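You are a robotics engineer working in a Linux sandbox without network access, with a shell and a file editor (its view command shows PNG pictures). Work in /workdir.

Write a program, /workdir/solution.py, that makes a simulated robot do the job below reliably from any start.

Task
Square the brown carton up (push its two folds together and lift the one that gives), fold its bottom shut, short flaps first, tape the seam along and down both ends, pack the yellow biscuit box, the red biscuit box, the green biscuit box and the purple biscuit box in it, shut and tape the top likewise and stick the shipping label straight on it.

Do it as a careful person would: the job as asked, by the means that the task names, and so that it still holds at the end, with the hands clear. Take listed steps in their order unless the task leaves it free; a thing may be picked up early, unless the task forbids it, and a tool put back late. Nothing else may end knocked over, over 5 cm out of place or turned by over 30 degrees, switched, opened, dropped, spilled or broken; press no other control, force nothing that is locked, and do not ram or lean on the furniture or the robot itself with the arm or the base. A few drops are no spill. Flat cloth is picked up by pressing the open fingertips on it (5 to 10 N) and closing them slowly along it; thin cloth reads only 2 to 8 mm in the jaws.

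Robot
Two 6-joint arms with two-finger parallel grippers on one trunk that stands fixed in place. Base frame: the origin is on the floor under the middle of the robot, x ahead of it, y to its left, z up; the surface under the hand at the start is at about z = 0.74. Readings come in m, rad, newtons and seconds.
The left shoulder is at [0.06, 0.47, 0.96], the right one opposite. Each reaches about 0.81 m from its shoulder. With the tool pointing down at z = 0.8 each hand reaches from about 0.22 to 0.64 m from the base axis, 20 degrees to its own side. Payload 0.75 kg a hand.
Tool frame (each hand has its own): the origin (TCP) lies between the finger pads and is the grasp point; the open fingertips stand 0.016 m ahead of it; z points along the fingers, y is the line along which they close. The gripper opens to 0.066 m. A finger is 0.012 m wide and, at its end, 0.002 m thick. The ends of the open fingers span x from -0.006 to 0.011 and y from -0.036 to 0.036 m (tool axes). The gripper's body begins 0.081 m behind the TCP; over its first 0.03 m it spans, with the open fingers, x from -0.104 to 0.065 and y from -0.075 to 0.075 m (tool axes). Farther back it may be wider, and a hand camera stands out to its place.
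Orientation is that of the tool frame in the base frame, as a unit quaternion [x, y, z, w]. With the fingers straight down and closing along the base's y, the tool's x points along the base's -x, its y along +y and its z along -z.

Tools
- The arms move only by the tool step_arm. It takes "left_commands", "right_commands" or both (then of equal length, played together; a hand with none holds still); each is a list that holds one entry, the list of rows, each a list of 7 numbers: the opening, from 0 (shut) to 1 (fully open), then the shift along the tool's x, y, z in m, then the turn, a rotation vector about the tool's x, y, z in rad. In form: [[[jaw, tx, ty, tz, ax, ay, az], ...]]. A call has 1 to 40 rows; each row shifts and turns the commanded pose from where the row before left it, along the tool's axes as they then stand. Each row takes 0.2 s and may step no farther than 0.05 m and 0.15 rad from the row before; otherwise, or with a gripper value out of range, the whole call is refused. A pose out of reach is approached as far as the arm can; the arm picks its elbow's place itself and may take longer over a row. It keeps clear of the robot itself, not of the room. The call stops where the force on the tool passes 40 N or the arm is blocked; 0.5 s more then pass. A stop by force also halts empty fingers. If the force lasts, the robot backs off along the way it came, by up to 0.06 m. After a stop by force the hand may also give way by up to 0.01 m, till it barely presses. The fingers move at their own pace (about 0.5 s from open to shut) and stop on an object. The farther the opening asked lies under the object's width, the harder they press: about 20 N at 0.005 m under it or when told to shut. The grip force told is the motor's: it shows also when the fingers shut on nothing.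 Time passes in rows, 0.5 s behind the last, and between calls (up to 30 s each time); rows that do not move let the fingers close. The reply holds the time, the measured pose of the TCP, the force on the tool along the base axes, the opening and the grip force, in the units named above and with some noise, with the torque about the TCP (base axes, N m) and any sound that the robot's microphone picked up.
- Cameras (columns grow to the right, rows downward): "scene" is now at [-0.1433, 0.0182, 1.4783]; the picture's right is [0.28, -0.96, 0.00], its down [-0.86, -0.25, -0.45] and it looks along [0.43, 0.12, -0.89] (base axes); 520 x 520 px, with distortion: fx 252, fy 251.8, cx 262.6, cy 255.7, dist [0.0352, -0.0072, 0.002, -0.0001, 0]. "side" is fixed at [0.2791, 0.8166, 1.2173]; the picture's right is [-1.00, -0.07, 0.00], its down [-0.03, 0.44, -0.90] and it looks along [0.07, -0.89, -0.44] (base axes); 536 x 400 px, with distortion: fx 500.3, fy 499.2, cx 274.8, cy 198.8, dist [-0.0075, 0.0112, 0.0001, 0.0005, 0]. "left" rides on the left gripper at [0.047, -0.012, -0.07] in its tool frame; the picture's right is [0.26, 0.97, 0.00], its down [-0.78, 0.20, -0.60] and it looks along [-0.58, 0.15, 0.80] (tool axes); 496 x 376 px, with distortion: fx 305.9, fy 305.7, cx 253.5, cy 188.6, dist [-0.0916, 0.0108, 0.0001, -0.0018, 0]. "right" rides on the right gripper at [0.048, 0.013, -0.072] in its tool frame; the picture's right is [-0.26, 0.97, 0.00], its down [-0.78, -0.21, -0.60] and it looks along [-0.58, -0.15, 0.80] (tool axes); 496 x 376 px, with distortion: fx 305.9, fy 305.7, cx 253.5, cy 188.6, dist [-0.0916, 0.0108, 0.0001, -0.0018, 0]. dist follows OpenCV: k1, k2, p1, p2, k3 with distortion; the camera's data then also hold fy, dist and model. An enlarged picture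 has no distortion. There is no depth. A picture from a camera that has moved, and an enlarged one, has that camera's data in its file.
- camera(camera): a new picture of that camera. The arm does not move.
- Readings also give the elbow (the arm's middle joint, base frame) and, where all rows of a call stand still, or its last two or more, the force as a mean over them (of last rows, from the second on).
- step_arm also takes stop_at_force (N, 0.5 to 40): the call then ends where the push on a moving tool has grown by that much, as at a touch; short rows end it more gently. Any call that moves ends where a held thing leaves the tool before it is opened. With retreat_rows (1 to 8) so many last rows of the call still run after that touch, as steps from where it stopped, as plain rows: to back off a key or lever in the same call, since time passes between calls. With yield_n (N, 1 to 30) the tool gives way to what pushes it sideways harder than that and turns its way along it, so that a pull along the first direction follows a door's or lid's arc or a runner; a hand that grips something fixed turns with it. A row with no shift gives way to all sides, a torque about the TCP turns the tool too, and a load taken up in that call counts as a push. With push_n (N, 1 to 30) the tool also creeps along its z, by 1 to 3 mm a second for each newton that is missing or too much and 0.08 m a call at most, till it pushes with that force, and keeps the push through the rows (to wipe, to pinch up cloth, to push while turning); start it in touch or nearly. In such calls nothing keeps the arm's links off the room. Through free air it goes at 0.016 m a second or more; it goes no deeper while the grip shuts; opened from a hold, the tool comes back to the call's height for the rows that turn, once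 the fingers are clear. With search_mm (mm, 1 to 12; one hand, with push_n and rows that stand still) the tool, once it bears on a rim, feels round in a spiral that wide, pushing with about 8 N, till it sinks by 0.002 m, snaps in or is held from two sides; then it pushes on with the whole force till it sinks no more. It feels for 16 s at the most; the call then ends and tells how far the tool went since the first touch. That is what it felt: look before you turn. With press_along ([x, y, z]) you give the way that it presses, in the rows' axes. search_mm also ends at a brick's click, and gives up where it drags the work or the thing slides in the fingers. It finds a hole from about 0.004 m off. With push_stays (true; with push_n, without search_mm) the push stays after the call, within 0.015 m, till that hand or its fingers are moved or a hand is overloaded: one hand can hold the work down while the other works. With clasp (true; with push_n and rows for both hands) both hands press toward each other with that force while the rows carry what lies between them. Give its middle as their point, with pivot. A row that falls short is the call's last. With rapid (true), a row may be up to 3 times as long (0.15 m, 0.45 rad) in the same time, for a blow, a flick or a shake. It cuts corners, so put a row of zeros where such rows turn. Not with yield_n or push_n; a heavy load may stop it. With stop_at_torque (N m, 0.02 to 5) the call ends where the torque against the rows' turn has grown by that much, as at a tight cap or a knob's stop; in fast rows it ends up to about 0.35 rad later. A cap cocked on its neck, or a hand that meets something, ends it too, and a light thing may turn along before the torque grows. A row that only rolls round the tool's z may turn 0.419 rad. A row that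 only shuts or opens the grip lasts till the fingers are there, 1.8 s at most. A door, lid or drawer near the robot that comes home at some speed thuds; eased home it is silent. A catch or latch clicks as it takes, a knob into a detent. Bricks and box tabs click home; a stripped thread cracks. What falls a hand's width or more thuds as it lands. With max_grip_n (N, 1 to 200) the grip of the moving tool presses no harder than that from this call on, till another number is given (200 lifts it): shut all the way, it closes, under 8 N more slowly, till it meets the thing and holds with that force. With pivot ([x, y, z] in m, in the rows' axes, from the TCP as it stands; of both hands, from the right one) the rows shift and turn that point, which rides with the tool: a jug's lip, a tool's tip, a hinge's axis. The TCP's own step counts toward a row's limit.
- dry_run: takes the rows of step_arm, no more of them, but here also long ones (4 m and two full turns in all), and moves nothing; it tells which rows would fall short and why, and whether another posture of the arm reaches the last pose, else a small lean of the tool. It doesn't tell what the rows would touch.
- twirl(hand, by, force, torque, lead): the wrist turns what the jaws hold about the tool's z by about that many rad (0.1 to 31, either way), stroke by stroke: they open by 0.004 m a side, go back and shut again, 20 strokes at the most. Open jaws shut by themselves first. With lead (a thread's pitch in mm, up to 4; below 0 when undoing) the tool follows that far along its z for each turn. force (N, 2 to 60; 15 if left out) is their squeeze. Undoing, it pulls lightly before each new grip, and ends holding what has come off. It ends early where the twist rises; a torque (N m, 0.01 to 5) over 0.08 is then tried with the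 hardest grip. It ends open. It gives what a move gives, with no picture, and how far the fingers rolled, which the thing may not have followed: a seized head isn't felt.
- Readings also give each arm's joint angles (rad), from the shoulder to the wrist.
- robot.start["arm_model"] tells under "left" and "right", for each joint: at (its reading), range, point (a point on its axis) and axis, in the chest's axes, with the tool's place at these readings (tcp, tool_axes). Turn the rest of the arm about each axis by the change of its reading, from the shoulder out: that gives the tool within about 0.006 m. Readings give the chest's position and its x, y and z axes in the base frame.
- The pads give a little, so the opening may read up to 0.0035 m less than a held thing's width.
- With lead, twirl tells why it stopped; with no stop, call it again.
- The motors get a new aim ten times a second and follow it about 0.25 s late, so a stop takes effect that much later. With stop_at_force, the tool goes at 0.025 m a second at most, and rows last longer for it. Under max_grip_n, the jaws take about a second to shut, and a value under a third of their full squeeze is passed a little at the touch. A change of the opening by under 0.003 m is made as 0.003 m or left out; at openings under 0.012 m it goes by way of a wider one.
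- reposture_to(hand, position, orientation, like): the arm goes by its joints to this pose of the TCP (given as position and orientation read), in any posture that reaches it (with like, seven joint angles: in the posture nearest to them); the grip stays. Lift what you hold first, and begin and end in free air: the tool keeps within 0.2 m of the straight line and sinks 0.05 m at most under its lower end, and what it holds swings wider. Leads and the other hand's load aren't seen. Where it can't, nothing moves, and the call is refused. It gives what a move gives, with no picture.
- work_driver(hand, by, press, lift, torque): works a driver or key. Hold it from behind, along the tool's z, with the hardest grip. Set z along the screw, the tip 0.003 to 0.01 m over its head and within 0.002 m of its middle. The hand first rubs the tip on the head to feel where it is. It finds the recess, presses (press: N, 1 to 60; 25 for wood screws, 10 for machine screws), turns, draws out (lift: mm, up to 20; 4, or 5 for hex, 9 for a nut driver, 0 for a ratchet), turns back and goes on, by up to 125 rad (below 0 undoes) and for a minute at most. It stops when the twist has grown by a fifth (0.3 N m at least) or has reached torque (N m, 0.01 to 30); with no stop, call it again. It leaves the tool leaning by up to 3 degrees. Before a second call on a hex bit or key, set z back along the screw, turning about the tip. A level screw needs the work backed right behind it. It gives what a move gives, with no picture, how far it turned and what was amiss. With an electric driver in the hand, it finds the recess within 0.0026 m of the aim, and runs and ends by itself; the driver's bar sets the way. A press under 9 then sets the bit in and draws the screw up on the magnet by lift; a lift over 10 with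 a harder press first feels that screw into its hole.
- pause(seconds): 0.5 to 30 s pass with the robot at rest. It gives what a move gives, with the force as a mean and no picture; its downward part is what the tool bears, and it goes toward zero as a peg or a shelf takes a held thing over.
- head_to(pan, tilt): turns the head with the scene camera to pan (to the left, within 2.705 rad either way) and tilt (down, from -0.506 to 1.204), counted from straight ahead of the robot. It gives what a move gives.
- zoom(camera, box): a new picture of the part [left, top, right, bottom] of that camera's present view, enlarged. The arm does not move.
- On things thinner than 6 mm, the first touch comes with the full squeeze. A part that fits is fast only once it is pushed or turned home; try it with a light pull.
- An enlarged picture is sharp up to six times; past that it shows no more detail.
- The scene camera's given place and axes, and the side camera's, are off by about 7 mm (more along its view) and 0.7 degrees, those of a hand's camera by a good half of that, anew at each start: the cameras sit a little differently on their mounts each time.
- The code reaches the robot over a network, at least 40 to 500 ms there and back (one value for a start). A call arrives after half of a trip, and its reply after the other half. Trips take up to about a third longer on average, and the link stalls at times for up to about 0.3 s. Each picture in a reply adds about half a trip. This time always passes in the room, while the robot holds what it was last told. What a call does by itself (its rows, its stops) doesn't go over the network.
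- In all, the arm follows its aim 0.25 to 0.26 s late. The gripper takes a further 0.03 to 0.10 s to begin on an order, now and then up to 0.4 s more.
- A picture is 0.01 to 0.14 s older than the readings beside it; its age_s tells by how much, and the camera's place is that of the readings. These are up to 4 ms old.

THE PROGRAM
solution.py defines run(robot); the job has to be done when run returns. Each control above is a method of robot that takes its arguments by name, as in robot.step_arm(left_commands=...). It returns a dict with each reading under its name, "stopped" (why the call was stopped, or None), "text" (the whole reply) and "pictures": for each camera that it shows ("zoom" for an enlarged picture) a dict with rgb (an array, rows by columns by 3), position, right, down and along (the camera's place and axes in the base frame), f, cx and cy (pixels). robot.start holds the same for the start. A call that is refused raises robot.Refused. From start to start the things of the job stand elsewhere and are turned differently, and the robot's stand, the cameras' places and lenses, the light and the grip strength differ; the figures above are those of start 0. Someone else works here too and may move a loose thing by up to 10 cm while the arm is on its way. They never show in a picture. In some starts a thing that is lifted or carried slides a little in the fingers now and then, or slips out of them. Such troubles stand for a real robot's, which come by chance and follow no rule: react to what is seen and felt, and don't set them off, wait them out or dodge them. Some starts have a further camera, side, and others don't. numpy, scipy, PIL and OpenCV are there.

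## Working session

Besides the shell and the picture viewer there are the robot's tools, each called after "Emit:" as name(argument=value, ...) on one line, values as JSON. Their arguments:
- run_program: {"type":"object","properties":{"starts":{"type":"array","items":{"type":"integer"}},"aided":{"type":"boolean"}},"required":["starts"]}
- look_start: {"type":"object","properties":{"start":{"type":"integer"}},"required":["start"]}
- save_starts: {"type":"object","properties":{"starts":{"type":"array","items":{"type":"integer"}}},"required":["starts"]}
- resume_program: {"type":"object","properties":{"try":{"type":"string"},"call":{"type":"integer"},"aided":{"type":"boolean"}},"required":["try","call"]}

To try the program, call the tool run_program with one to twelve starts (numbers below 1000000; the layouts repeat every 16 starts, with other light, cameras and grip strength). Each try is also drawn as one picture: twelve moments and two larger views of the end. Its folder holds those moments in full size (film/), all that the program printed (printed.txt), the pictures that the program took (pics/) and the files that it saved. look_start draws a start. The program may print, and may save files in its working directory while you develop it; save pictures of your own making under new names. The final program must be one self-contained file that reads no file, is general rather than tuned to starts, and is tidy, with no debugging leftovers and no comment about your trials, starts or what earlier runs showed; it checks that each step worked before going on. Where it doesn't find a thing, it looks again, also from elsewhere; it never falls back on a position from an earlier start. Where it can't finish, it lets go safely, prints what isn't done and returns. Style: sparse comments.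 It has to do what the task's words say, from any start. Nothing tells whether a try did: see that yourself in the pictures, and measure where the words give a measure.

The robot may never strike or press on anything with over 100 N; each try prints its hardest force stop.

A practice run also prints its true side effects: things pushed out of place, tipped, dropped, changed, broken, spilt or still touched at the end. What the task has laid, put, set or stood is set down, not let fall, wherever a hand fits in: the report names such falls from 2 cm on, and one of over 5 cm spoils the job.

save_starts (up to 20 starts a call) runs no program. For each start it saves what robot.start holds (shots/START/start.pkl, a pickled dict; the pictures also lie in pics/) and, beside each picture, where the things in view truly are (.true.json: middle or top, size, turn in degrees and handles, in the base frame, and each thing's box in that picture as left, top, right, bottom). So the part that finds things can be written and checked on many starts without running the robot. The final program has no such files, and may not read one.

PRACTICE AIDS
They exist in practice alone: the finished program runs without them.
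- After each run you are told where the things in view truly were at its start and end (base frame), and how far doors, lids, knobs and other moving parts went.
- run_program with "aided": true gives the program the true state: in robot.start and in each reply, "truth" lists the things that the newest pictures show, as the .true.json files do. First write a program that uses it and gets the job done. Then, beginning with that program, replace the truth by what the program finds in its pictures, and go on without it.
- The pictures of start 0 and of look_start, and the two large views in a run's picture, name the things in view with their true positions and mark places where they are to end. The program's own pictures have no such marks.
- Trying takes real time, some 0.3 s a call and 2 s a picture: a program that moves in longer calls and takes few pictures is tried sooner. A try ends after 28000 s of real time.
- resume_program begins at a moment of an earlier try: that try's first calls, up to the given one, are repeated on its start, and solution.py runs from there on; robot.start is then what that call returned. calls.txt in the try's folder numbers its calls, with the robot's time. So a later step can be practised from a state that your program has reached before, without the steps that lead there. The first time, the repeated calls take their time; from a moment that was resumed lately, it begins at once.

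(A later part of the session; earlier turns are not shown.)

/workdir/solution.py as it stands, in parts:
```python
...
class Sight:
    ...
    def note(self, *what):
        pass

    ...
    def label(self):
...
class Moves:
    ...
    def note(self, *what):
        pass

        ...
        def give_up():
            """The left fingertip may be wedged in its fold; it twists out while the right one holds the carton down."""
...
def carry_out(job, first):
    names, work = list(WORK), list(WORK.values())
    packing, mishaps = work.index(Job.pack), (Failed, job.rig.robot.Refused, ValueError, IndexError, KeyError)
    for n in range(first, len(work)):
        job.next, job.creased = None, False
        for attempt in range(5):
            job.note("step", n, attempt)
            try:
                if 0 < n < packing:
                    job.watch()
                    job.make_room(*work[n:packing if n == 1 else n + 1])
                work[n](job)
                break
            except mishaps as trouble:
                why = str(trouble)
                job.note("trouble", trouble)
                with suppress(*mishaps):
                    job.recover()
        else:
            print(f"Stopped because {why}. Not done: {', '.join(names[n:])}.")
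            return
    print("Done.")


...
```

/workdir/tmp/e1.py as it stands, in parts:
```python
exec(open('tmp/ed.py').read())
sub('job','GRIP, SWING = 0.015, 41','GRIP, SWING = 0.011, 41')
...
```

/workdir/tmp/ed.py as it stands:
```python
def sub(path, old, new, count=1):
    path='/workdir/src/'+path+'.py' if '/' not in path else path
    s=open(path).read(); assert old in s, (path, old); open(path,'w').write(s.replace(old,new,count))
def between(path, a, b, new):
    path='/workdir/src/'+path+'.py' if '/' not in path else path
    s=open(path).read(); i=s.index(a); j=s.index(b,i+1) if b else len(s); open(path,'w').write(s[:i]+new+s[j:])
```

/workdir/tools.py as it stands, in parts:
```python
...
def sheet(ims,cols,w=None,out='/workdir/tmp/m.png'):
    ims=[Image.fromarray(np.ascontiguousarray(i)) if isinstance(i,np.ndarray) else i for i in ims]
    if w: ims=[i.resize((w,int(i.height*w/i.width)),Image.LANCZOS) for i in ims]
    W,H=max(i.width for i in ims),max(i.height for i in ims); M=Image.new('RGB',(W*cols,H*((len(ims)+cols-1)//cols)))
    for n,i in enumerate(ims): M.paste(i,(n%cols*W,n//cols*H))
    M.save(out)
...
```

View /workdir/runs/114_start64/film.png

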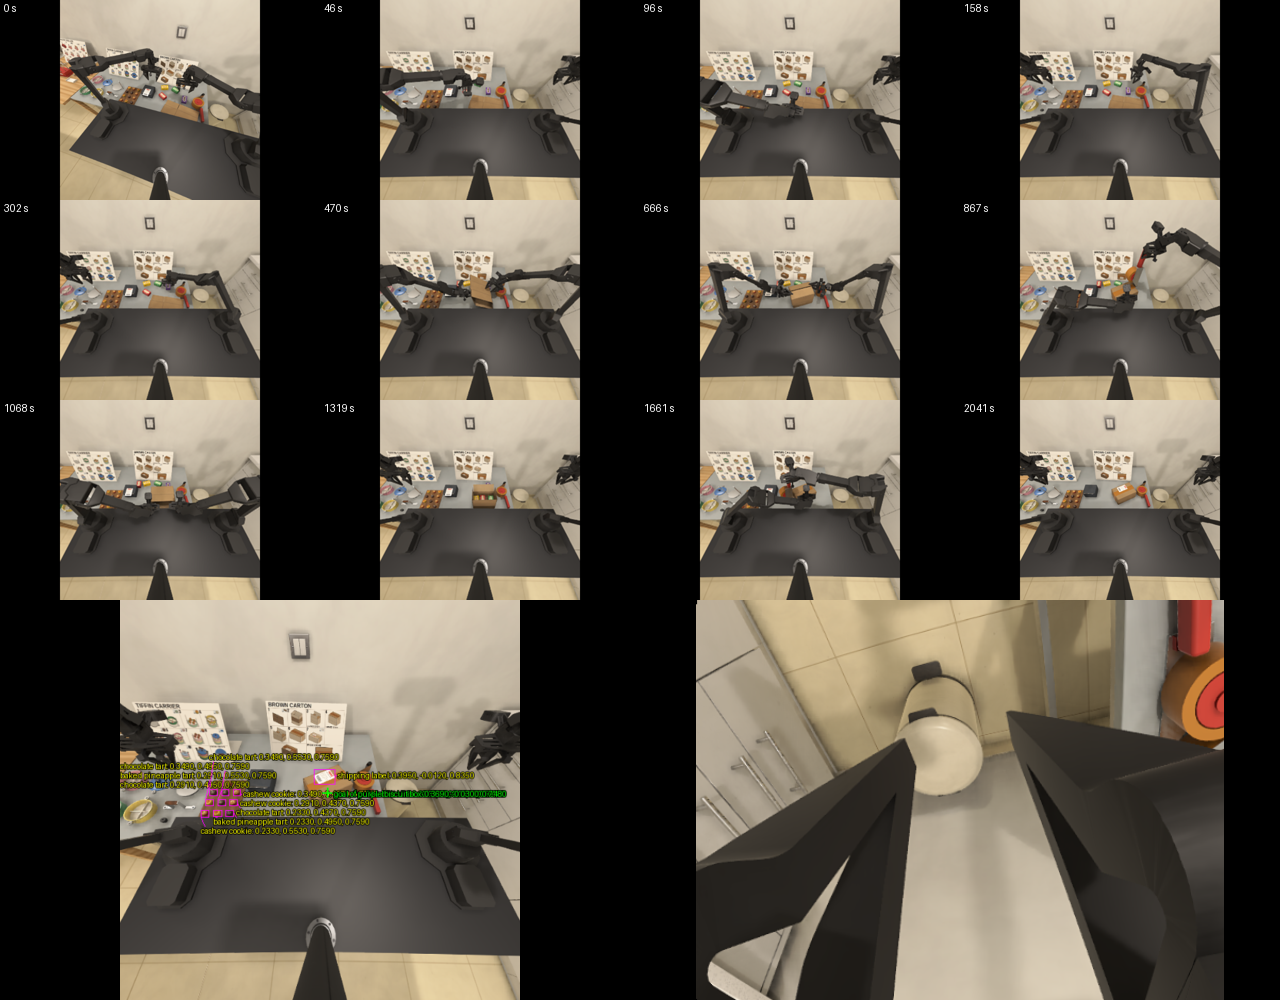

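```bash
cd /workdir && ls runs/114_start64/pics | grep png | grep -v zoom | sort -n | tail -22 | tr '\n' ' '; cat runs/114_start64/pics/982_zoom.json | tr -d ' \n' | cut -c1-400; echo; grep -n "def glance" -A22 src/sight.py
```

```text
084_right.png 087_right.png 091_right.png 094_right.png 098_right.png 102_right.png 105_right.png 110_right.png 113_right.png 117_right.png 120_right.png 124_right.png 157_right.png 180_left.png 467_left.png 472_right.png 579_left.png 603_left.png 629_left.png 654_right.png 921_left.png 926_right.png {"position":[-0.1328,-0.0001,1.486],"right":[-0.0006,-1.0,0.0],"down":[-0.8407,0.0005,-0.5416],"along":[0.5416,-0.0003,-0.8407],"f":1978.6,"cx":242.3,"cy":517.0,"age_s":0.02}

164:    def glance(self, hand, P, toward=-Z, within=40):
165-        """A view of P through an idle hand's camera, if it can get there."""
166-        for q in self.lookouts(hand, P, 1, toward, within):
167-            self.rig.go(hand, jaw=1.0)
168-            shot = self.shoot(hand, q)
169-            self.rig.park(hand)
170-            yield self.hand_view(hand, shot)
171-
172-    def peer(self, P):
173-        for hand in sorted(HANDS, key=lambda h: np.linalg.norm(P - SHOULDER[h])):
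174-            if self.rig.parked(hand) and not self.rig.load[hand]:
175-                yield from self.glance(hand, P)
176-
177-    def match(self, name, parts, doubt):
178-        """How far a thing lies from these parts, how well they fit it, and whether enough of it is in sight to tell."""
179-        middle, screens = np.mean([b.T[:3, 3] for b in parts], 0), self.screens(name)
180-        view = self.zoom(middle, 0.11 if name in BISCUITS else 0.22)
181-        x, share = fit([view], lambda x, y, yaw: carried(motion(middle, x, y, 0, 0, 0, yaw), parts),
182-                       [0] * 3, [doubt, doubt, 600 * doubt], screens)
183-        colours = view.outline(parts, screens)[4]
184-        self.note("confirm " + name, x, share, (colours[:, 0] != colours[:, 1]).sum())
185-        return np.hypot(*x[:2]), share, (colours[:, 0] != colours[:, 1]).sum() > 25
186-
```

```bash
cd /workdir && cat > sheet.py <<'E'
# python3 sheet.py RUN [starts]: bottom seam, its ends, top seam, its ends, label -> tmp/m.png
import sys,glob,json,os,numpy as np
from PIL import Image,ImageDraw
run=sys.argv[1]; dirs=sorted(glob.glob(f'/workdir/runs/{run}_start*'),key=lambda d:int(d.split('start')[1]))
if len(sys.argv)>2: dirs=[d for d in dirs if d.split('start')[1] in sys.argv[2:]]
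W,H=170,130; rows=[]
for d in dirs:
    fs=sorted(glob.glob(d+'/pics/*.png'),key=lambda f:int(os.path.basename(f).split('_')[0])); row=[]
    for a,b,c in zip(fs,fs[1:],fs[2:]):
        if a.endswith('zoom.png') and b.endswith('left.png') and c.endswith('right.png') and int(os.path.basename(b).split('_')[0])>250: row.append((a,b,c))
    rows.append((d.split('start')[1],[f for t in (row[:1]+row[1:][-1:] if len(row)<3 else [row[-2] if int(os.path.basename(row[-1][0]).split('_')[0])-int(os.path.basename(row[-2][0]).split('_')[0])>250 else row[0],row[-1]]) for f in t]+[fs[-1]],len(row)))
im=Image.new('RGB',(7*W,H*len(rows)))
for r,(s,fs,n) in enumerate(rows):
    for c,f in enumerate(fs):
        p=Image.open(f).convert('RGB'); w,h=p.size
        p=p.crop((0,int(.12*h),w,int(.88*h))) if 'zoom' in f else p.crop((int(.2*w),int(.12*h),int(.8*w),int(.72*h)))
        im.paste(p.resize((W,H),Image.LANCZOS),(c*W,r*H))
    ImageDraw.Draw(im).text((2,r*H),f'{s} n={n}',fill='yellow')
im.save('/workdir/tmp/m.png')
E
python3 sheet.py 114 64 65 66 69 72 75 76 78 79
```

```text
(no output)
```

View /workdir/tmp/m.png

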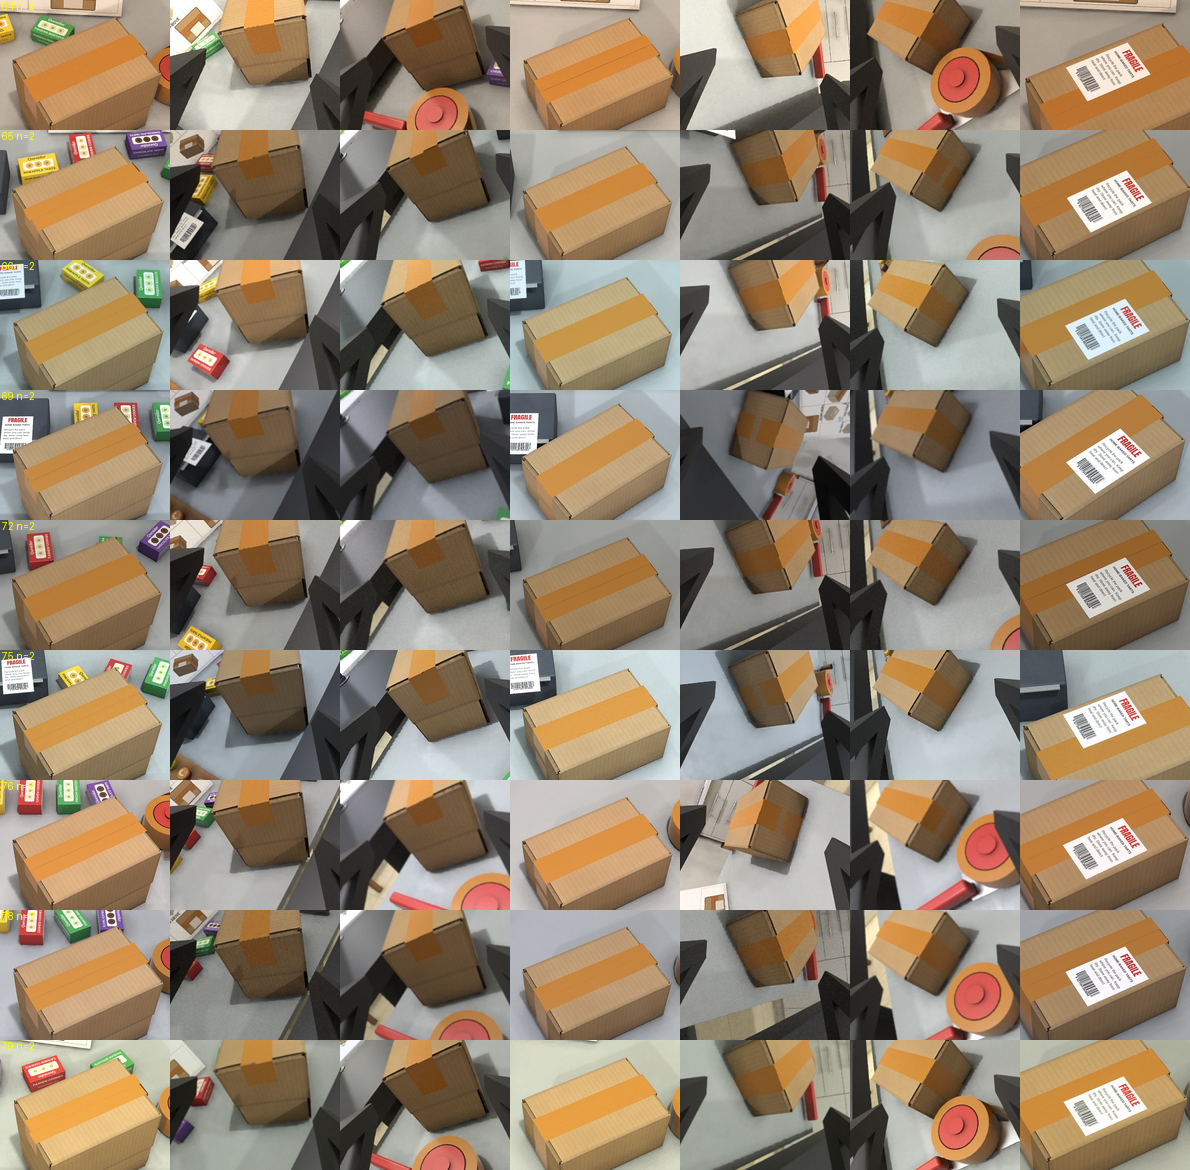

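```bash
cd /workdir && python3 - <<'E'
exec(open('tmp/ed.py').read())
sub('plan','''                job.note("trouble", trouble)
''','''                job.note("trouble", trouble)
                print(f"While {names[n]}: {why}.")
''')
E
./F && rm -rf tmp/src_123 && cp -r src tmp/src_123 && cp solution.py tmp/final_123.py && sed -n '/    def square(self/,/    def stand(self/p' solution.py | sed -n 1,62p && tail -28 solution.py && awk 'length>135' solution.py | wc -l
```

```text
2347 lines 
    def square(self, F, start, travel, x, forward):
        """Push the two folds together, lift the right one and take the end walls well past upright; it moves right by travel."""
        rig, table, shut = self.rig, {1: 0.0, -1: 0.0}, start < 10
        # A corner of a leaning fingertip can wedge in the crease; rolling the hand twists it out.
        roll = min(1.5 * forward, 30)

        def fold(s, angle, tilt=0.0, back=0.0, up=0.0, roll=0.0):
            y, z = s * back - LONG - travel * (cos(start) - cos(min(angle, 90))), table[s] + up + 0.003
            if s > 0:
                R = leaning(max(34, angle - tilt - 45), forward) @ turn(Z, roll)
                return F @ tip_at([x, y + 2 * LONG * cos(tilt), z + 2 * LONG * sin(tilt) - (0.003 if angle < 30 else 0.0015)], R, -0.0015)
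            p = [0, y - 2 * WIDE * cos(angle - tilt), z + 2 * WIDE * sin(angle - tilt) + self.notch]
            return F @ tip_at(p, leaning(-max(14, tilt + 8)), -0.033)

        def tips():
            return np.array([at(inv(F) @ rig.pose(hand), [0, side, TIP]) for hand, side in zip(HANDS, (-0.0015, -0.033))])

        def diagonal(angle):
            return 2 * np.array([0, LONG + WIDE * cos(angle), -WIDE * sin(angle)])

        def press(angle, tilt, force):
            """Returns by how much the fingertips are nearer to each other than the folds should be."""
            along, down = F[:3, :3] @ turn(X, tilt) @ unit(diagonal(angle)), Z * (tilt > 0)
            push = {"left": -force * along - down - 6 * Z * (angle < 30), "right": force * along - down}
            self.both(fold, (angle, tilt), speed=0.05, push=push)
            return np.linalg.norm(diagonal(angle)) - np.linalg.norm(np.subtract(*tips()))

        def withdraw(*way):
            self.both(fold, *way, speed=0.04, push=squeeze(F, 0))
            self.both(fold, (way[-1][0], 0, 0.04, 0.05), speed=0.1)
            rig.park()

        def give_up():
            """The left fingertip may be wedged in its fold; it twists out while the right one holds the carton down."""
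            press(start, 0, 3)
            rig.move(push=squeeze(F, 0))
            pin = F @ tip_at([0, -0.2, table[-1] + 0.008], leaning(-6), -0.033)
            rig.go("right", [fold(-1, start, 0, 0.012), fold(-1, start, 0, 0.012, 0.025), shifted(pin, 0.03 * Z), pin], speed=0.06)
            rig.go("right", push=-12 * Z, rest=1)
            others = [block for name, block in rig.room.items() if name != "carton"]
            twist = max(30, -30, 15, 0, key=lambda a: gap(hand_points(fold(1, start, 0, 0.02, 0, a), 0), others, False, 0.012))
            rig.go("left", [fold(1, start, 0, back, 0, twist) for back in (0.002, 0.02)], speed=0.03, rest=1)
            self.lift_off("right")
            withdraw((start, 0, 0.02, 0.04))

        rig.move(jaw={"left": 0, "right": 1})
        self.enter_both(fold, (start, 0, 0.012, 0.1), (start, 0, 0.012))
        self.both(fold, (start, 0, 0.012, 0.018), speed=0.08, rest=1)
        rig.settle(*HANDS, within=0.002)
        self.sight.confirm("carton")
        if shut:
            rig.move(fold(1, 0, 0, 0.012, 0.008), fold(-1, 0, 0, 0.012, 0.003), speed=0.03, rest=1)
            rig.feel(*HANDS)
            table = dict(zip(table, tips()[:, 2]))
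        self.both(fold, (start, 0, 0.01), speed=0.015, push={"left": -3 * Z * shut, "right": 0 * Z}, rest=1)
        rig.settle(*["right"] if shut else HANDS, within=0.0007)
        play = press(start, 0, 5)
        for stage in [stage for stage in SQUARING if stage[0] > start + 1]:
            ahead = press(*stage) - play
            if shut and 30 <= stage[0] <= 60 and not -0.55 * (0.334 - np.linalg.norm(diagonal(stage[0]))) < ahead < 0.015:
                self.notch = np.clip(self.notch - 0.0013 * np.sign(ahead), -0.002, 0.002)
                give_up()
        "folding the bottom": Job.fold, "taping the bottom": Job.tape, "tipping it over": Job.tip_over,
        "standing it top up": Job.top_up, "opening it wide": Job.open_wide, "packing the boxes": Job.pack,
        "folding the top": Job.fold, "taping the top": Job.tape, "sticking the label on": Job.stick_label}


def run(robot):
    rig = Rig(robot)
    job = Job(rig, Sight(rig))
    names, work = list(WORK), list(WORK.values())
    packing, mishaps = work.index(Job.pack), (Failed, job.rig.robot.Refused, ValueError, IndexError, KeyError)
    for n in range(len(work)):
        job.next, job.creased = None, False
        for _ in range(5):
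            try:
                if 0 < n < packing:
                    job.watch()
                    job.make_room(*work[n:packing if n == 1 else n + 1])
                work[n](job)
                break
            except mishaps as trouble:
                why = str(trouble)
                print(f"While {names[n]}: {why}.")
                with suppress(*mishaps):
                    job.recover()
        else:
            print(f"Stopped because {why}. Not done: {', '.join(names[n:])}.")
            return
    print("Done.")
9
```

Emit:
run_program(starts=[80,81,83,84,86,87,89,90,91,93,94,95])

```text
start 80: the program ran to its end; ended at 664 s after 412 calls; force stops 4, the hardest at 49 N; side effects: none; picture: runs/123_start80/film.png
truly, at the start (base frame, m): yellow biscuit box middle [0.527, 0.162, 0.756], turned 110.0 degrees; brown carton inside top [0.212, 0.024, 0.811], turned -102.0 degrees; red biscuit box middle [0.4, 0.151, 0.756], turned 57.0 degrees; green biscuit box middle [0.523, 0.033, 0.756], turned -115.0 degrees; purple biscuit box middle [0.419, -0.078, 0.756], turned 0.0 degrees; shipping label middle [0.362, 0.313, 0.815], turned -91.0 degrees; label feeder middle [0.4, 0.312, 0.777], turned -91.0 degrees; baked pineapple tart middle [0.407, 0.437, 0.759], turned -43.0 degrees; cashew cookie middle [0.349, 0.437, 0.759], turned 51.0 degrees; cashew cookie middle [0.407, 0.495, 0.759], turned -43.0 degrees; brown carton left top flap middle [0.332, 0.032, 0.748], turned to 0.0 degrees (shut 90.0, open 0.0); brown carton front top flap middle [0.33, 0.0, 0.742], turned to 0.0 degrees (shut 90.0, open 0.0); brown carton back top flap middle [0.302, -0.133, 0.75], turned to 0.0 degrees (shut 90.0, open 0.0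); chocolate tart middle [0.349, 0.495, 0.759], turned 51.0 degrees; brown carton left wall middle [0.258, 0.048, 0.748], turned to 2.0 degrees (shut 90.0, open 0.0); cashew cookie middle [0.291, 0.437, 0.759], turned 4.0 degrees
truly, at the end (base frame, m): brown carton middle [0.314, 0.12, 0.742], turned -88.0 degrees; yellow biscuit box middle [0.527, 0.162, 0.756], turned 110.0 degrees; brown carton inside top [0.274, 0.118, 0.811], turned -88.0 degrees; red biscuit box middle [0.509, 0.247, 0.756], turned 0.0 degrees; green biscuit box middle [0.523, 0.033, 0.756], turned -115.0 degrees; purple biscuit box middle [0.507, -0.078, 0.756], turned 0.0 degrees; shipping label middle [0.362, 0.313, 0.815], turned -91.0 degrees; chocolate tart middle [0.291, 0.495, 0.759], turned -43.0 degrees; baked pineapple tart middle [0.233, 0.495, 0.759], turned 4.0 degrees; baked pineapple tart middle [0.291, 0.553, 0.759], turned 51.0 degrees; cashew cookie middle [0.233, 0.553, 0.759], turned -90.0 degrees; cashew cookie middle [0.291, 0.437, 0.759], turned 4.0 degrees; chocolate tart middle [0.233, 0.437, 0.759], turned -90.0 degrees; chocolate tart middle [0.349, 0.495, 0.759], turned 51.0 degrees; chocolate tart middle [0.349, 0.553, 0.759], turned 4.0 degrees; cashew cookie middle [0.349, 0.437, 0.759], turned 51.0 degrees
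truly, parts that move: brown carton left top flap turns from 90 (shut) to 0 (open) degrees: 0 at the start, 0 to 0.3 on the way, 0.2 at the end; brown carton front top flap turns from 90 (shut) to 0 (open) degrees: 0 at the start, 0 to 0.1 on the way, 0.1 at the end; brown carton back top flap turns from 90 (shut) to 0 (open) degrees: 0 at the start, 0 to 0.4 on the way, 0.4 at the end; brown carton left wall turns from 90 (shut) to 0 (open) degrees: 2 at the start, 2 to 2.2 on the way, 2 at the end; brown carton back wall turns from 90 (shut) to 0 (open) degrees: 178 at the start, 177.8 to 178 on the way, 178 at the end; brown carton left bottom flap turns from 90 (shut) to 0 (open) degrees: 0 at the start, 0 to 0 on the way, 0 at the end; brown carton front bottom flap turns from 90 (shut) to 0 (open) degrees: 0 at the start, 0 to 0.1 on the way, 0.1 at the end; brown carton back bottom flap turns from 90 (shut) to 0 (open) degrees: 0 at the start, 0 to 0 on the way, 0 at the end
While squaring the carton: the carton did not open.
While squaring the carton: stopped in row 2 (left hand): the force on the tool passed its limit at 48 N (the readings are from after the stop); the commanded pose is now the measured one.
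While squaring the carton: stopped in row 2 (left hand): the force on the tool passed its limit at 46 N (the readings are from after the stop); the commanded pose is now the measured one.
While squaring the carton: stopped in row 2 (left hand): the force on the tool passed its limit at 46 N (the readings are from after the stop); the commanded pose is now the measured one.
While squaring the carton: stopped in row 2 (left hand): the force on the tool passed its limit at 49 N (the readings are from after the stop); the commanded pose is now the measured one.
Stopped because stopped in row 2 (left hand): the force on the tool passed its limit at 49 N (the readings are from after the stop); the commanded pose is now the measured one. Not done: squaring the carton, standing it bottom up, folding the bottom, taping the bottom, tipping it over, standing it top up, opening it wide, packing the boxes, folding the top, taping the top, sticking the label on.

start 81: the program ran to its end; ended at 1561 s after 808 calls; force stops 0; side effects: none; picture: runs/123_start81/film.png
truly, at the start (base frame, m): brown carton middle [0.295, -0.024, 0.742], turned -98.0 degrees; yellow biscuit box middle [0.493, 0.064, 0.756], turned -78.0 degrees; brown carton inside top [0.256, -0.019, 0.811], turned -98.0 degrees; red biscuit box middle [0.543, -0.03, 0.756], turned 8.0 degrees; green biscuit box middle [0.464, -0.177, 0.756], turned -4.0 degrees; purple biscuit box middle [0.567, -0.171, 0.756], turned 99.0 degrees; shipping label middle [0.4, 0.187, 0.815], turned -91.0 degrees; red tape gun middle [0.401, -0.329, 0.769], turned -2.0 degrees; brown carton right top flap middle [0.348, -0.2, 0.744], turned to -0.0 degrees (shut 90.0, open 0.0); brown carton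 back top flap middle [0.357, -0.169, 0.75], turned to 0.0 degrees (shut 90.0, open 0.0); brown carton right wall middle [0.273, -0.19, 0.744], turned to 2.0 degrees (shut 90.0, open 0.0); brown carton back wall middle [0.277, -0.158, 0.75], turned to 178.0 degrees (shut 90.0, open 0.0); brown carton right bottom flap middle [0.198, -0.18, 0.744], turned to -0.0 degrees (shut 90.0, open 0.0); brown carton back bottom flap middle [0.198, -0.147, 0.75], turned to 0.0 degrees (shut 90.0, open 0.0); brown carton front top flap middle [0.375, -0.035, 0.742], turned to 0.0 degrees (shut 90.0, open 0.0); brown carton left bottom flap middle [0.224, 0.018, 0.748], turned to 0.0 degrees (shut 90.0, open 0.0)
truly, at the end (base frame, m): brown carton middle [0.43, 0.004, 0.787], turned -60.0 degrees; yellow biscuit box middle [0.352, 0.04, 0.764], turned 32.0 degrees; brown carton inside top [0.371, -0.031, 0.748], turned -60.0 degrees; red biscuit box middle [0.381, -0.015, 0.76], turned 29.0 degrees; green biscuit box middle [0.416, -0.075, 0.764], turned -158.0 degrees; purple biscuit box middle [0.385, -0.021, 0.793], turned 29.0 degrees; shipping label middle [0.34, -0.047, 0.835], turned -150.0 degrees; cashew cookie middle [0.283, 0.453, 0.759], turned -90.0 degrees; tiffin handle middle [0.32, 0.595, 0.769], turned -90.0 degrees; baked pineapple tart middle [0.341, 0.453, 0.759], turned 51.0 degrees; black thumb nut middle [0.25, 0.563, 0.749], turned -90.0 degrees; baked pineapple tart middle [0.283, 0.395, 0.759], turned 4.0 degrees; chocolate tart middle [0.341, 0.395, 0.759], turned -43.0 degrees; chocolate tart middle [0.399, 0.453, 0.759], turned 4.0 degrees; chocolate tart middle [0.283, 0.337, 0.759], turned -90.0 degrees; chocolate tart middle [0.399, 0.395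, 0.759], turned 51.0 degrees
truly, parts that move: brown carton right top flap turns from 90 (shut) to 0 (open) degrees: -0 at the start, -0.4 to 134.6 on the way, 90 at the end; brown carton back top flap turns from 90 (shut) to 0 (open) degrees: 0 at the start, -0.5 to 90.5 on the way, 90.3 at the end; brown carton right wall turns from 90 (shut) to 0 (open) degrees: 2 at the start, 2 to 135 on the way, 90.4 at the end; brown carton back wall turns from 90 (shut) to 0 (open) degrees: 178 at the start, 45 to 178 on the way, 89.6 at the end; brown carton right bottom flap turns from 90 (shut) to 0 (open) degrees: -0 at the start, -0.1 to 141.4 on the way, 89.7 at the end; brown carton back bottom flap turns from 90 (shut) to 0 (open) degrees: 0 at the start, -0.5 to 90.4 on the way, 90 at the end; brown carton front top flap turns from 90 (shut) to 0 (open) degrees: 0 at the start, -74.5 to 90.5 on the way, 90 at the end; brown carton left bottom flap turns from 90 (shut) to 0 (open) degrees: 0 at the start, -1.6 to 142.2 on the way, 89.7 at the end
While packing the boxes: the purple box is not in the right hand.
Done.

start 83: the program ran to its end; ended at 1464 s after 774 calls; force stops 1, the hardest at 46 N; side effects: none; picture: runs/123_start83/film.png
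truly, at the start (base frame, m): brown carton middle [0.33, 0.002, 0.742], turned -90.0 degrees; yellow biscuit box middle [0.529, 0.051, 0.756], turned -179.0 degrees; brown carton inside top [0.29, 0.002, 0.811], turned -90.0 degrees; red biscuit box middle [0.515, -0.021, 0.756], turned -1.0 degrees; green biscuit box middle [0.515, -0.105, 0.756], turned 1.0 degrees; purple biscuit box middle [0.541, -0.204, 0.756], turned 139.0 degrees; shipping label middle [0.433, 0.2, 0.815], turned -90.0 degrees; brown carton left wall middle [0.33, 0.035, 0.748], turned to 2.0 degrees (shut 90.0, open 0.0); brown carton back wall middle [0.33, -0.132, 0.75], turned to 178.0 degrees (shut 90.0, open 0.0); brown carton left top flap middle [0.406, 0.035, 0.748], turned to 0.0 degrees (shut 90.0, open 0.0); brown carton back bottom flap middle [0.25, -0.132, 0.75], turned to 0.0 degrees (shut 90.0, open 0.0); brown carton left bottom flap middle [0.254, 0.035, 0.748], turned to 0.0 degrees (shut 90.0, open 0.0); label feeder middle [0.471, 0.2, 0.777], turned -90.0 degrees; brown carton back top flap middle [0.41, -0.132, 0.75], turned to 0.0 degrees (shut 90.0, open 0.0); brown carton front top flap middle [0.41, 0.002, 0.742], turned to 0.0 degrees (shut 90.0, open 0.0); brown carton front bottom flap middle [0.25, 0.002, 0.742], turned to 0.0 degrees (shut 90.0, open 0.0)
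truly, at the end (base frame, m): brown carton middle [0.425, 0.007, 0.787], turned -60.0 degrees; yellow biscuit box middle [0.35, 0.035, 0.764], turned -146.0 degrees; brown carton inside top [0.365, -0.027, 0.748], turned -60.0 degrees; red biscuit box middle [0.383, -0.015, 0.76], turned 30.0 degrees; green biscuit box middle [0.411, -0.076, 0.764], turned 25.0 degrees; purple biscuit box middle [0.377, -0.017, 0.793], turned 29.0 degrees; shipping label middle [0.336, -0.043, 0.835], turned -149.0 degrees; tiffin handle middle [0.32, 0.595, 0.769], turned -90.0 degrees; cashew cookie middle [0.283, 0.453, 0.759], turned -90.0 degrees; baked pineapple tart middle [0.341, 0.453, 0.759], turned 51.0 degrees; black thumb nut middle [0.25, 0.563, 0.749], turned -90.0 degrees; baked pineapple tart middle [0.283, 0.395, 0.759], turned 4.0 degrees; chocolate tart middle [0.341, 0.395, 0.759], turned -43.0 degrees; chocolate tart middle [0.399, 0.453, 0.759], turned 4.0 degrees; chocolate tart middle [0.283, 0.337, 0.759], turned -90.0 degrees; chocolate tart middle [0.399, 0.395, 0.759], turned 51.0 degrees
truly, parts that move: brown carton left wall turns from 90 (shut) to 0 (open) degrees: 2 at the start, 2 to 135 on the way, 90.5 at the end; brown carton back wall turns from 90 (shut) to 0 (open) degrees: 178 at the start, 45 to 178 on the way, 89.5 at the end; brown carton left top flap turns from 90 (shut) to 0 (open) degrees: 0 at the start, -0.4 to 134.6 on the way, 90 at the end; brown carton back bottom flap turns from 90 (shut) to 0 (open) degrees: 0 at the start, -0.3 to 90.6 on the way, 90 at the end; brown carton left bottom flap turns from 90 (shut) to 0 (open) degrees: 0 at the start, -1.7 to 141.8 on the way, 89.7 at the end; brown carton back top flap turns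 from 90 (shut) to 0 (open) degrees: 0 at the start, -0.3 to 90.4 on the way, 90.3 at the end; brown carton front top flap turns from 90 (shut) to 0 (open) degrees: 0 at the start, -73.3 to 90.4 on the way, 90 at the end; brown carton front bottom flap turns from 90 (shut) to 0 (open) degrees: 0 at the start, -0.8 to 90.5 on the way, 90 at the end
While squaring the carton: stopped in row 2 (left hand): the force on the tool passed its limit at 46 N (the readings are from after the stop); the commanded pose is now the measured one.
Done.

start 84: the program ran to its end; ended at 1075 s after 619 calls; force stops 1, the hardest at 40 N; side effects: none; picture: runs/123_start84/film.png
truly, at the start (base frame, m): brown carton middle [0.38, -0.048, 0.742], turned -90.0 degrees; yellow biscuit box middle [0.381, 0.138, 0.756], turned 106.0 degrees; brown carton inside top [0.34, -0.048, 0.811], turned -90.0 degrees; red biscuit box middle [0.577, -0.03, 0.756], turned 4.0 degrees; green biscuit box middle [0.578, -0.138, 0.756], turned 176.0 degrees; purple biscuit box middle [0.565, -0.239, 0.756], turned -2.0 degrees; shipping label middle [0.483, 0.15, 0.815], turned -90.0 degrees; brown carton back bottom flap middle [0.3, -0.182, 0.75], turned to 0.0 degrees (shut 90.0, open 0.0); brown carton back wall middle [0.38, -0.182, 0.75], turned to 178.0 degrees (shut 90.0, open 0.0); brown carton right bottom flap middle [0.304, -0.215, 0.744], turned to -0.0 degrees (shut 90.0, open 0.0); brown carton right wall middle [0.38, -0.215, 0.744], turned to 2.0 degrees (shut 90.0, open 0.0); brown carton front bottom flap middle [0.3, -0.048, 0.742], turned to 0.0 degrees (shut 90.0, open 0.0); brown carton left bottom flap middle [0.304, -0.015, 0.748], turned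 to 0.0 degrees (shut 90.0, open 0.0); brown carton back top flap middle [0.46, -0.183, 0.75], turned to 0.0 degrees (shut 90.0, open 0.0); brown carton left wall middle [0.38, -0.015, 0.748], turned to 2.0 degrees (shut 90.0, open 0.0); brown carton right top flap middle [0.456, -0.215, 0.744], turned to -0.0 degrees (shut 90.0, open 0.0)
truly, at the end (base frame, m): brown carton middle [0.349, -0.029, 0.787], turned -89.0 degrees; yellow biscuit box middle [0.295, 0.028, 0.764], turned -173.0 degrees; brown carton inside top [0.279, -0.03, 0.748], turned -89.0 degrees; red biscuit box middle [0.531, 0.051, 0.756], turned 2.0 degrees; green biscuit box middle [0.578, -0.138, 0.756], turned 176.0 degrees; purple biscuit box middle [0.565, -0.239, 0.756], turned -2.0 degrees; shipping label middle [0.483, 0.15, 0.815], turned -90.0 degrees; tiffin handle middle [0.37, 0.545, 0.769], turned -90.0 degrees; black thumb nut middle [0.3, 0.513, 0.749], turned -90.0 degrees; cashew cookie middle [0.333, 0.403, 0.759], turned -90.0 degrees; baked pineapple tart middle [0.391, 0.403, 0.759], turned 51.0 degrees; baked pineapple tart middle [0.333, 0.345, 0.759], turned 4.0 degrees; chocolate tart middle [0.391, 0.345, 0.759], turned -43.0 degrees; chocolate tart middle [0.449, 0.403, 0.759], turned 4.0 degrees; chocolate tart middle [0.333, 0.287, 0.759], turned -90.0 degrees; red tape gun middle [0.431, -0.377, 0.769], turned -6.0 degrees
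truly, parts that move: brown carton back bottom flap turns from 90 (shut) to 0 (open) degrees: 0 at the start, 0 to 90.6 on the way, 90 at the end; brown carton back wall turns from 90 (shut) to 0 (open) degrees: 178 at the start, 45 to 178 on the way, 90.1 at the end; brown carton right bottom flap turns from 90 (shut) to 0 (open) degrees: -0 at the start, -0.9 to 142.1 on the way, 89.9 at the end; brown carton right wall turns from 90 (shut) to 0 (open) degrees: 2 at the start, 2 to 135 on the way, 89.9 at the end; brown carton front bottom flap turns from 90 (shut) to 0 (open) degrees: 0 at the start, -0.1 to 90.6 on the way, 90.2 at the end; brown carton left bottom flap turns from 90 (shut) to 0 (open) degrees: 0 at the start, -1.2 to 141.6 on the way, 89.9 at the end; brown carton back top flap turns from 90 (shut) to 0 (open) degrees: 0 at the start, -0.2 to 1.3 on the way, 1.3 at the end; brown carton left wall turns from 90 (shut) to 0 (open) degrees: 2 at the start, 2 to 135 on the way, 89.9 at the end
While squaring the carton: stopped in row 2 (left hand): the force on the tool passed its limit at 40 N (the readings are from after the stop); the commanded pose is now the measured one.
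While packing the boxes: the red box has been moved.
While packing the boxes: the hands have no room for it.
While packing the boxes: the hands have no room for it.
While packing the boxes: the hands have no room for it.
While packing the boxes: the hands have no room for it.
Stopped because the hands have no room for it. Not done: packing the boxes, folding the top, taping the top, sticking the label on.

start 86: the program ran to its end; ended at 1625 s after 812 calls; force stops 0; side effects: none; picture: runs/123_start86/film.png
truly, at the start (base frame, m): yellow biscuit box middle [0.523, 0.175, 0.756], turned 85.0 degrees; brown carton inside top [0.331, -0.008, 0.811], turned -114.0 degrees; red biscuit box middle [0.538, 0.074, 0.756], turned -81.0 degrees; green biscuit box middle [0.541, -0.07, 0.756], turned -31.0 degrees; purple biscuit box middle [0.534, -0.194, 0.756], turned -35.0 degrees; shipping label middle [0.345, 0.192, 0.815], turned -82.0 degrees; label feeder middle [0.382, 0.197, 0.777], turned -82.0 degrees; brown carton back top flap middle [0.386, -0.179, 0.75], turned to 0.0 degrees (shut 90.0, open 0.0); brown carton back wall middle [0.313, -0.147, 0.75], turned to 178.0 degrees (shut 90.0, open 0.0); red tape gun middle [0.389, -0.336, 0.769], turned -1.0 degrees; brown carton left bottom flap middle [0.31, 0.037, 0.748], turned to 0.0 degrees (shut 90.0, open 0.0); brown carton back bottom flap middle [0.239, -0.115, 0.75], turned to 0.0 degrees (shut 90.0, open 0.0); brown carton front top flap middle [0.44, -0.056, 0.742], turned to 0.0 degrees (shut 90.0, open 0.0); brown carton right bottom flap middle [0.23, -0.146, 0.744], turned to -0.0 degrees (shut 90.0, open 0.0); brown carton left wall middle [0.38, 0.006,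 0.748], turned to 2.0 degrees (shut 90.0, open 0.0); brown carton front bottom flap middle [0.294, 0.009, 0.742], turned to 0.0 degrees (shut 90.0, open 0.0)
truly, at the end (base frame, m): brown carton middle [0.432, 0.0, 0.787], turned -62.0 degrees; yellow biscuit box middle [0.354, 0.041, 0.764], turned 30.0 degrees; brown carton inside top [0.371, -0.032, 0.748], turned -62.0 degrees; red biscuit box middle [0.388, -0.014, 0.76], turned 28.0 degrees; green biscuit box middle [0.417, -0.08, 0.764], turned 22.0 degrees; purple biscuit box middle [0.386, -0.027, 0.793], turned -153.0 degrees; shipping label middle [0.402, -0.012, 0.835], turned -153.0 degrees; cashew cookie middle [0.283, 0.453, 0.759], turned -90.0 degrees; tiffin handle middle [0.32, 0.595, 0.769], turned -90.0 degrees; baked pineapple tart middle [0.341, 0.453, 0.759], turned 51.0 degrees; black thumb nut middle [0.25, 0.563, 0.749], turned -90.0 degrees; baked pineapple tart middle [0.283, 0.395, 0.759], turned 4.0 degrees; chocolate tart middle [0.341, 0.395, 0.759], turned -43.0 degrees; chocolate tart middle [0.399, 0.453, 0.759], turned 4.0 degrees; chocolate tart middle [0.283, 0.337, 0.759], turned -90.0 degrees; chocolate tart middle [0.399, 0.395, 0.759], turned 51.0 degrees
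truly, parts that move: brown carton back top flap turns from 90 (shut) to 0 (open) degrees: 0 at the start, -1.1 to 90.4 on the way, 90.1 at the end; brown carton back wall turns from 90 (shut) to 0 (open) degrees: 178 at the start, 45 to 178 on the way, 89.9 at the end; brown carton left bottom flap turns from 90 (shut) to 0 (open) degrees: 0 at the start, -0.2 to 141.7 on the way, 89.7 at the end; brown carton back bottom flap turns from 90 (shut) to 0 (open) degrees: 0 at the start, -0.3 to 90.5 on the way, 90 at the end; brown carton front top flap turns from 90 (shut) to 0 (open) degrees: 0 at the start, -73.8 to 90.4 on the way, 90.2 at the end; brown carton right bottom flap turns from 90 (shut) to 0 (open) degrees: -0 at the start, -1.3 to 141.1 on the way, 89.7 at the end; brown carton left wall turns from 90 (shut) to 0 (open) degrees: 2 at the start, 2 to 135 on the way, 90.1 at the end; brown carton front bottom flap turns from 90 (shut) to 0 (open) degrees: 0 at the start, -1.5 to 90.5 on the way, 90 at the end
While packing the boxes: stopped in row 7 (left hand): the held thing left the tool; the commanded pose is now the measured one.
Done.

start 87: the program ran to its end; ended at 1732 s after 758 calls; force stops 0; side effects: none; picture: runs/123_start87/film.png
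truly, at the start (base frame, m): brown carton middle [0.325, -0.01, 0.742], turned -97.0 degrees; yellow biscuit box middle [0.514, 0.019, 0.756], turned 14.0 degrees; brown carton inside top [0.286, -0.005, 0.811], turned -97.0 degrees; red biscuit box middle [0.551, -0.077, 0.756], turned 19.0 degrees; green biscuit box middle [0.513, -0.158, 0.756], turned 5.0 degrees; purple biscuit box middle [0.552, -0.249, 0.756], turned -69.0 degrees; shipping label middle [0.49, 0.141, 0.815], turned -67.0 degrees; brown carton back top flap middle [0.388, -0.154, 0.75], turned to 0.0 degrees (shut 90.0, open 0.0); brown carton back wall middle [0.309, -0.144, 0.75], turned to 178.0 degrees (shut 90.0, open 0.0); brown carton back bottom flap middle [0.229, -0.135, 0.75], turned to 0.0 degrees (shut 90.0, open 0.0); brown carton front top flap middle [0.404, -0.02, 0.742], turned to 0.0 degrees (shut 90.0, open 0.0); brown carton left wall middle [0.329, 0.022, 0.748], turned to 2.0 degrees (shut 90.0, open 0.0); red tape gun middle [0.395, -0.387, 0.769], turned -1.0 degrees; brown carton left top flap middle [0.404, 0.013, 0.748], turned to 0.0 degrees (shut 90.0, open 0.0); brown carton left bottom flap middle [0.253, 0.031, 0.748], turned to 0.0 degrees (shut 90.0, open 0.0); brown carton front bottom flap middle [0.245, -0.001, 0.742], turned to 0.0 degrees (shut 90.0, open 0.0)
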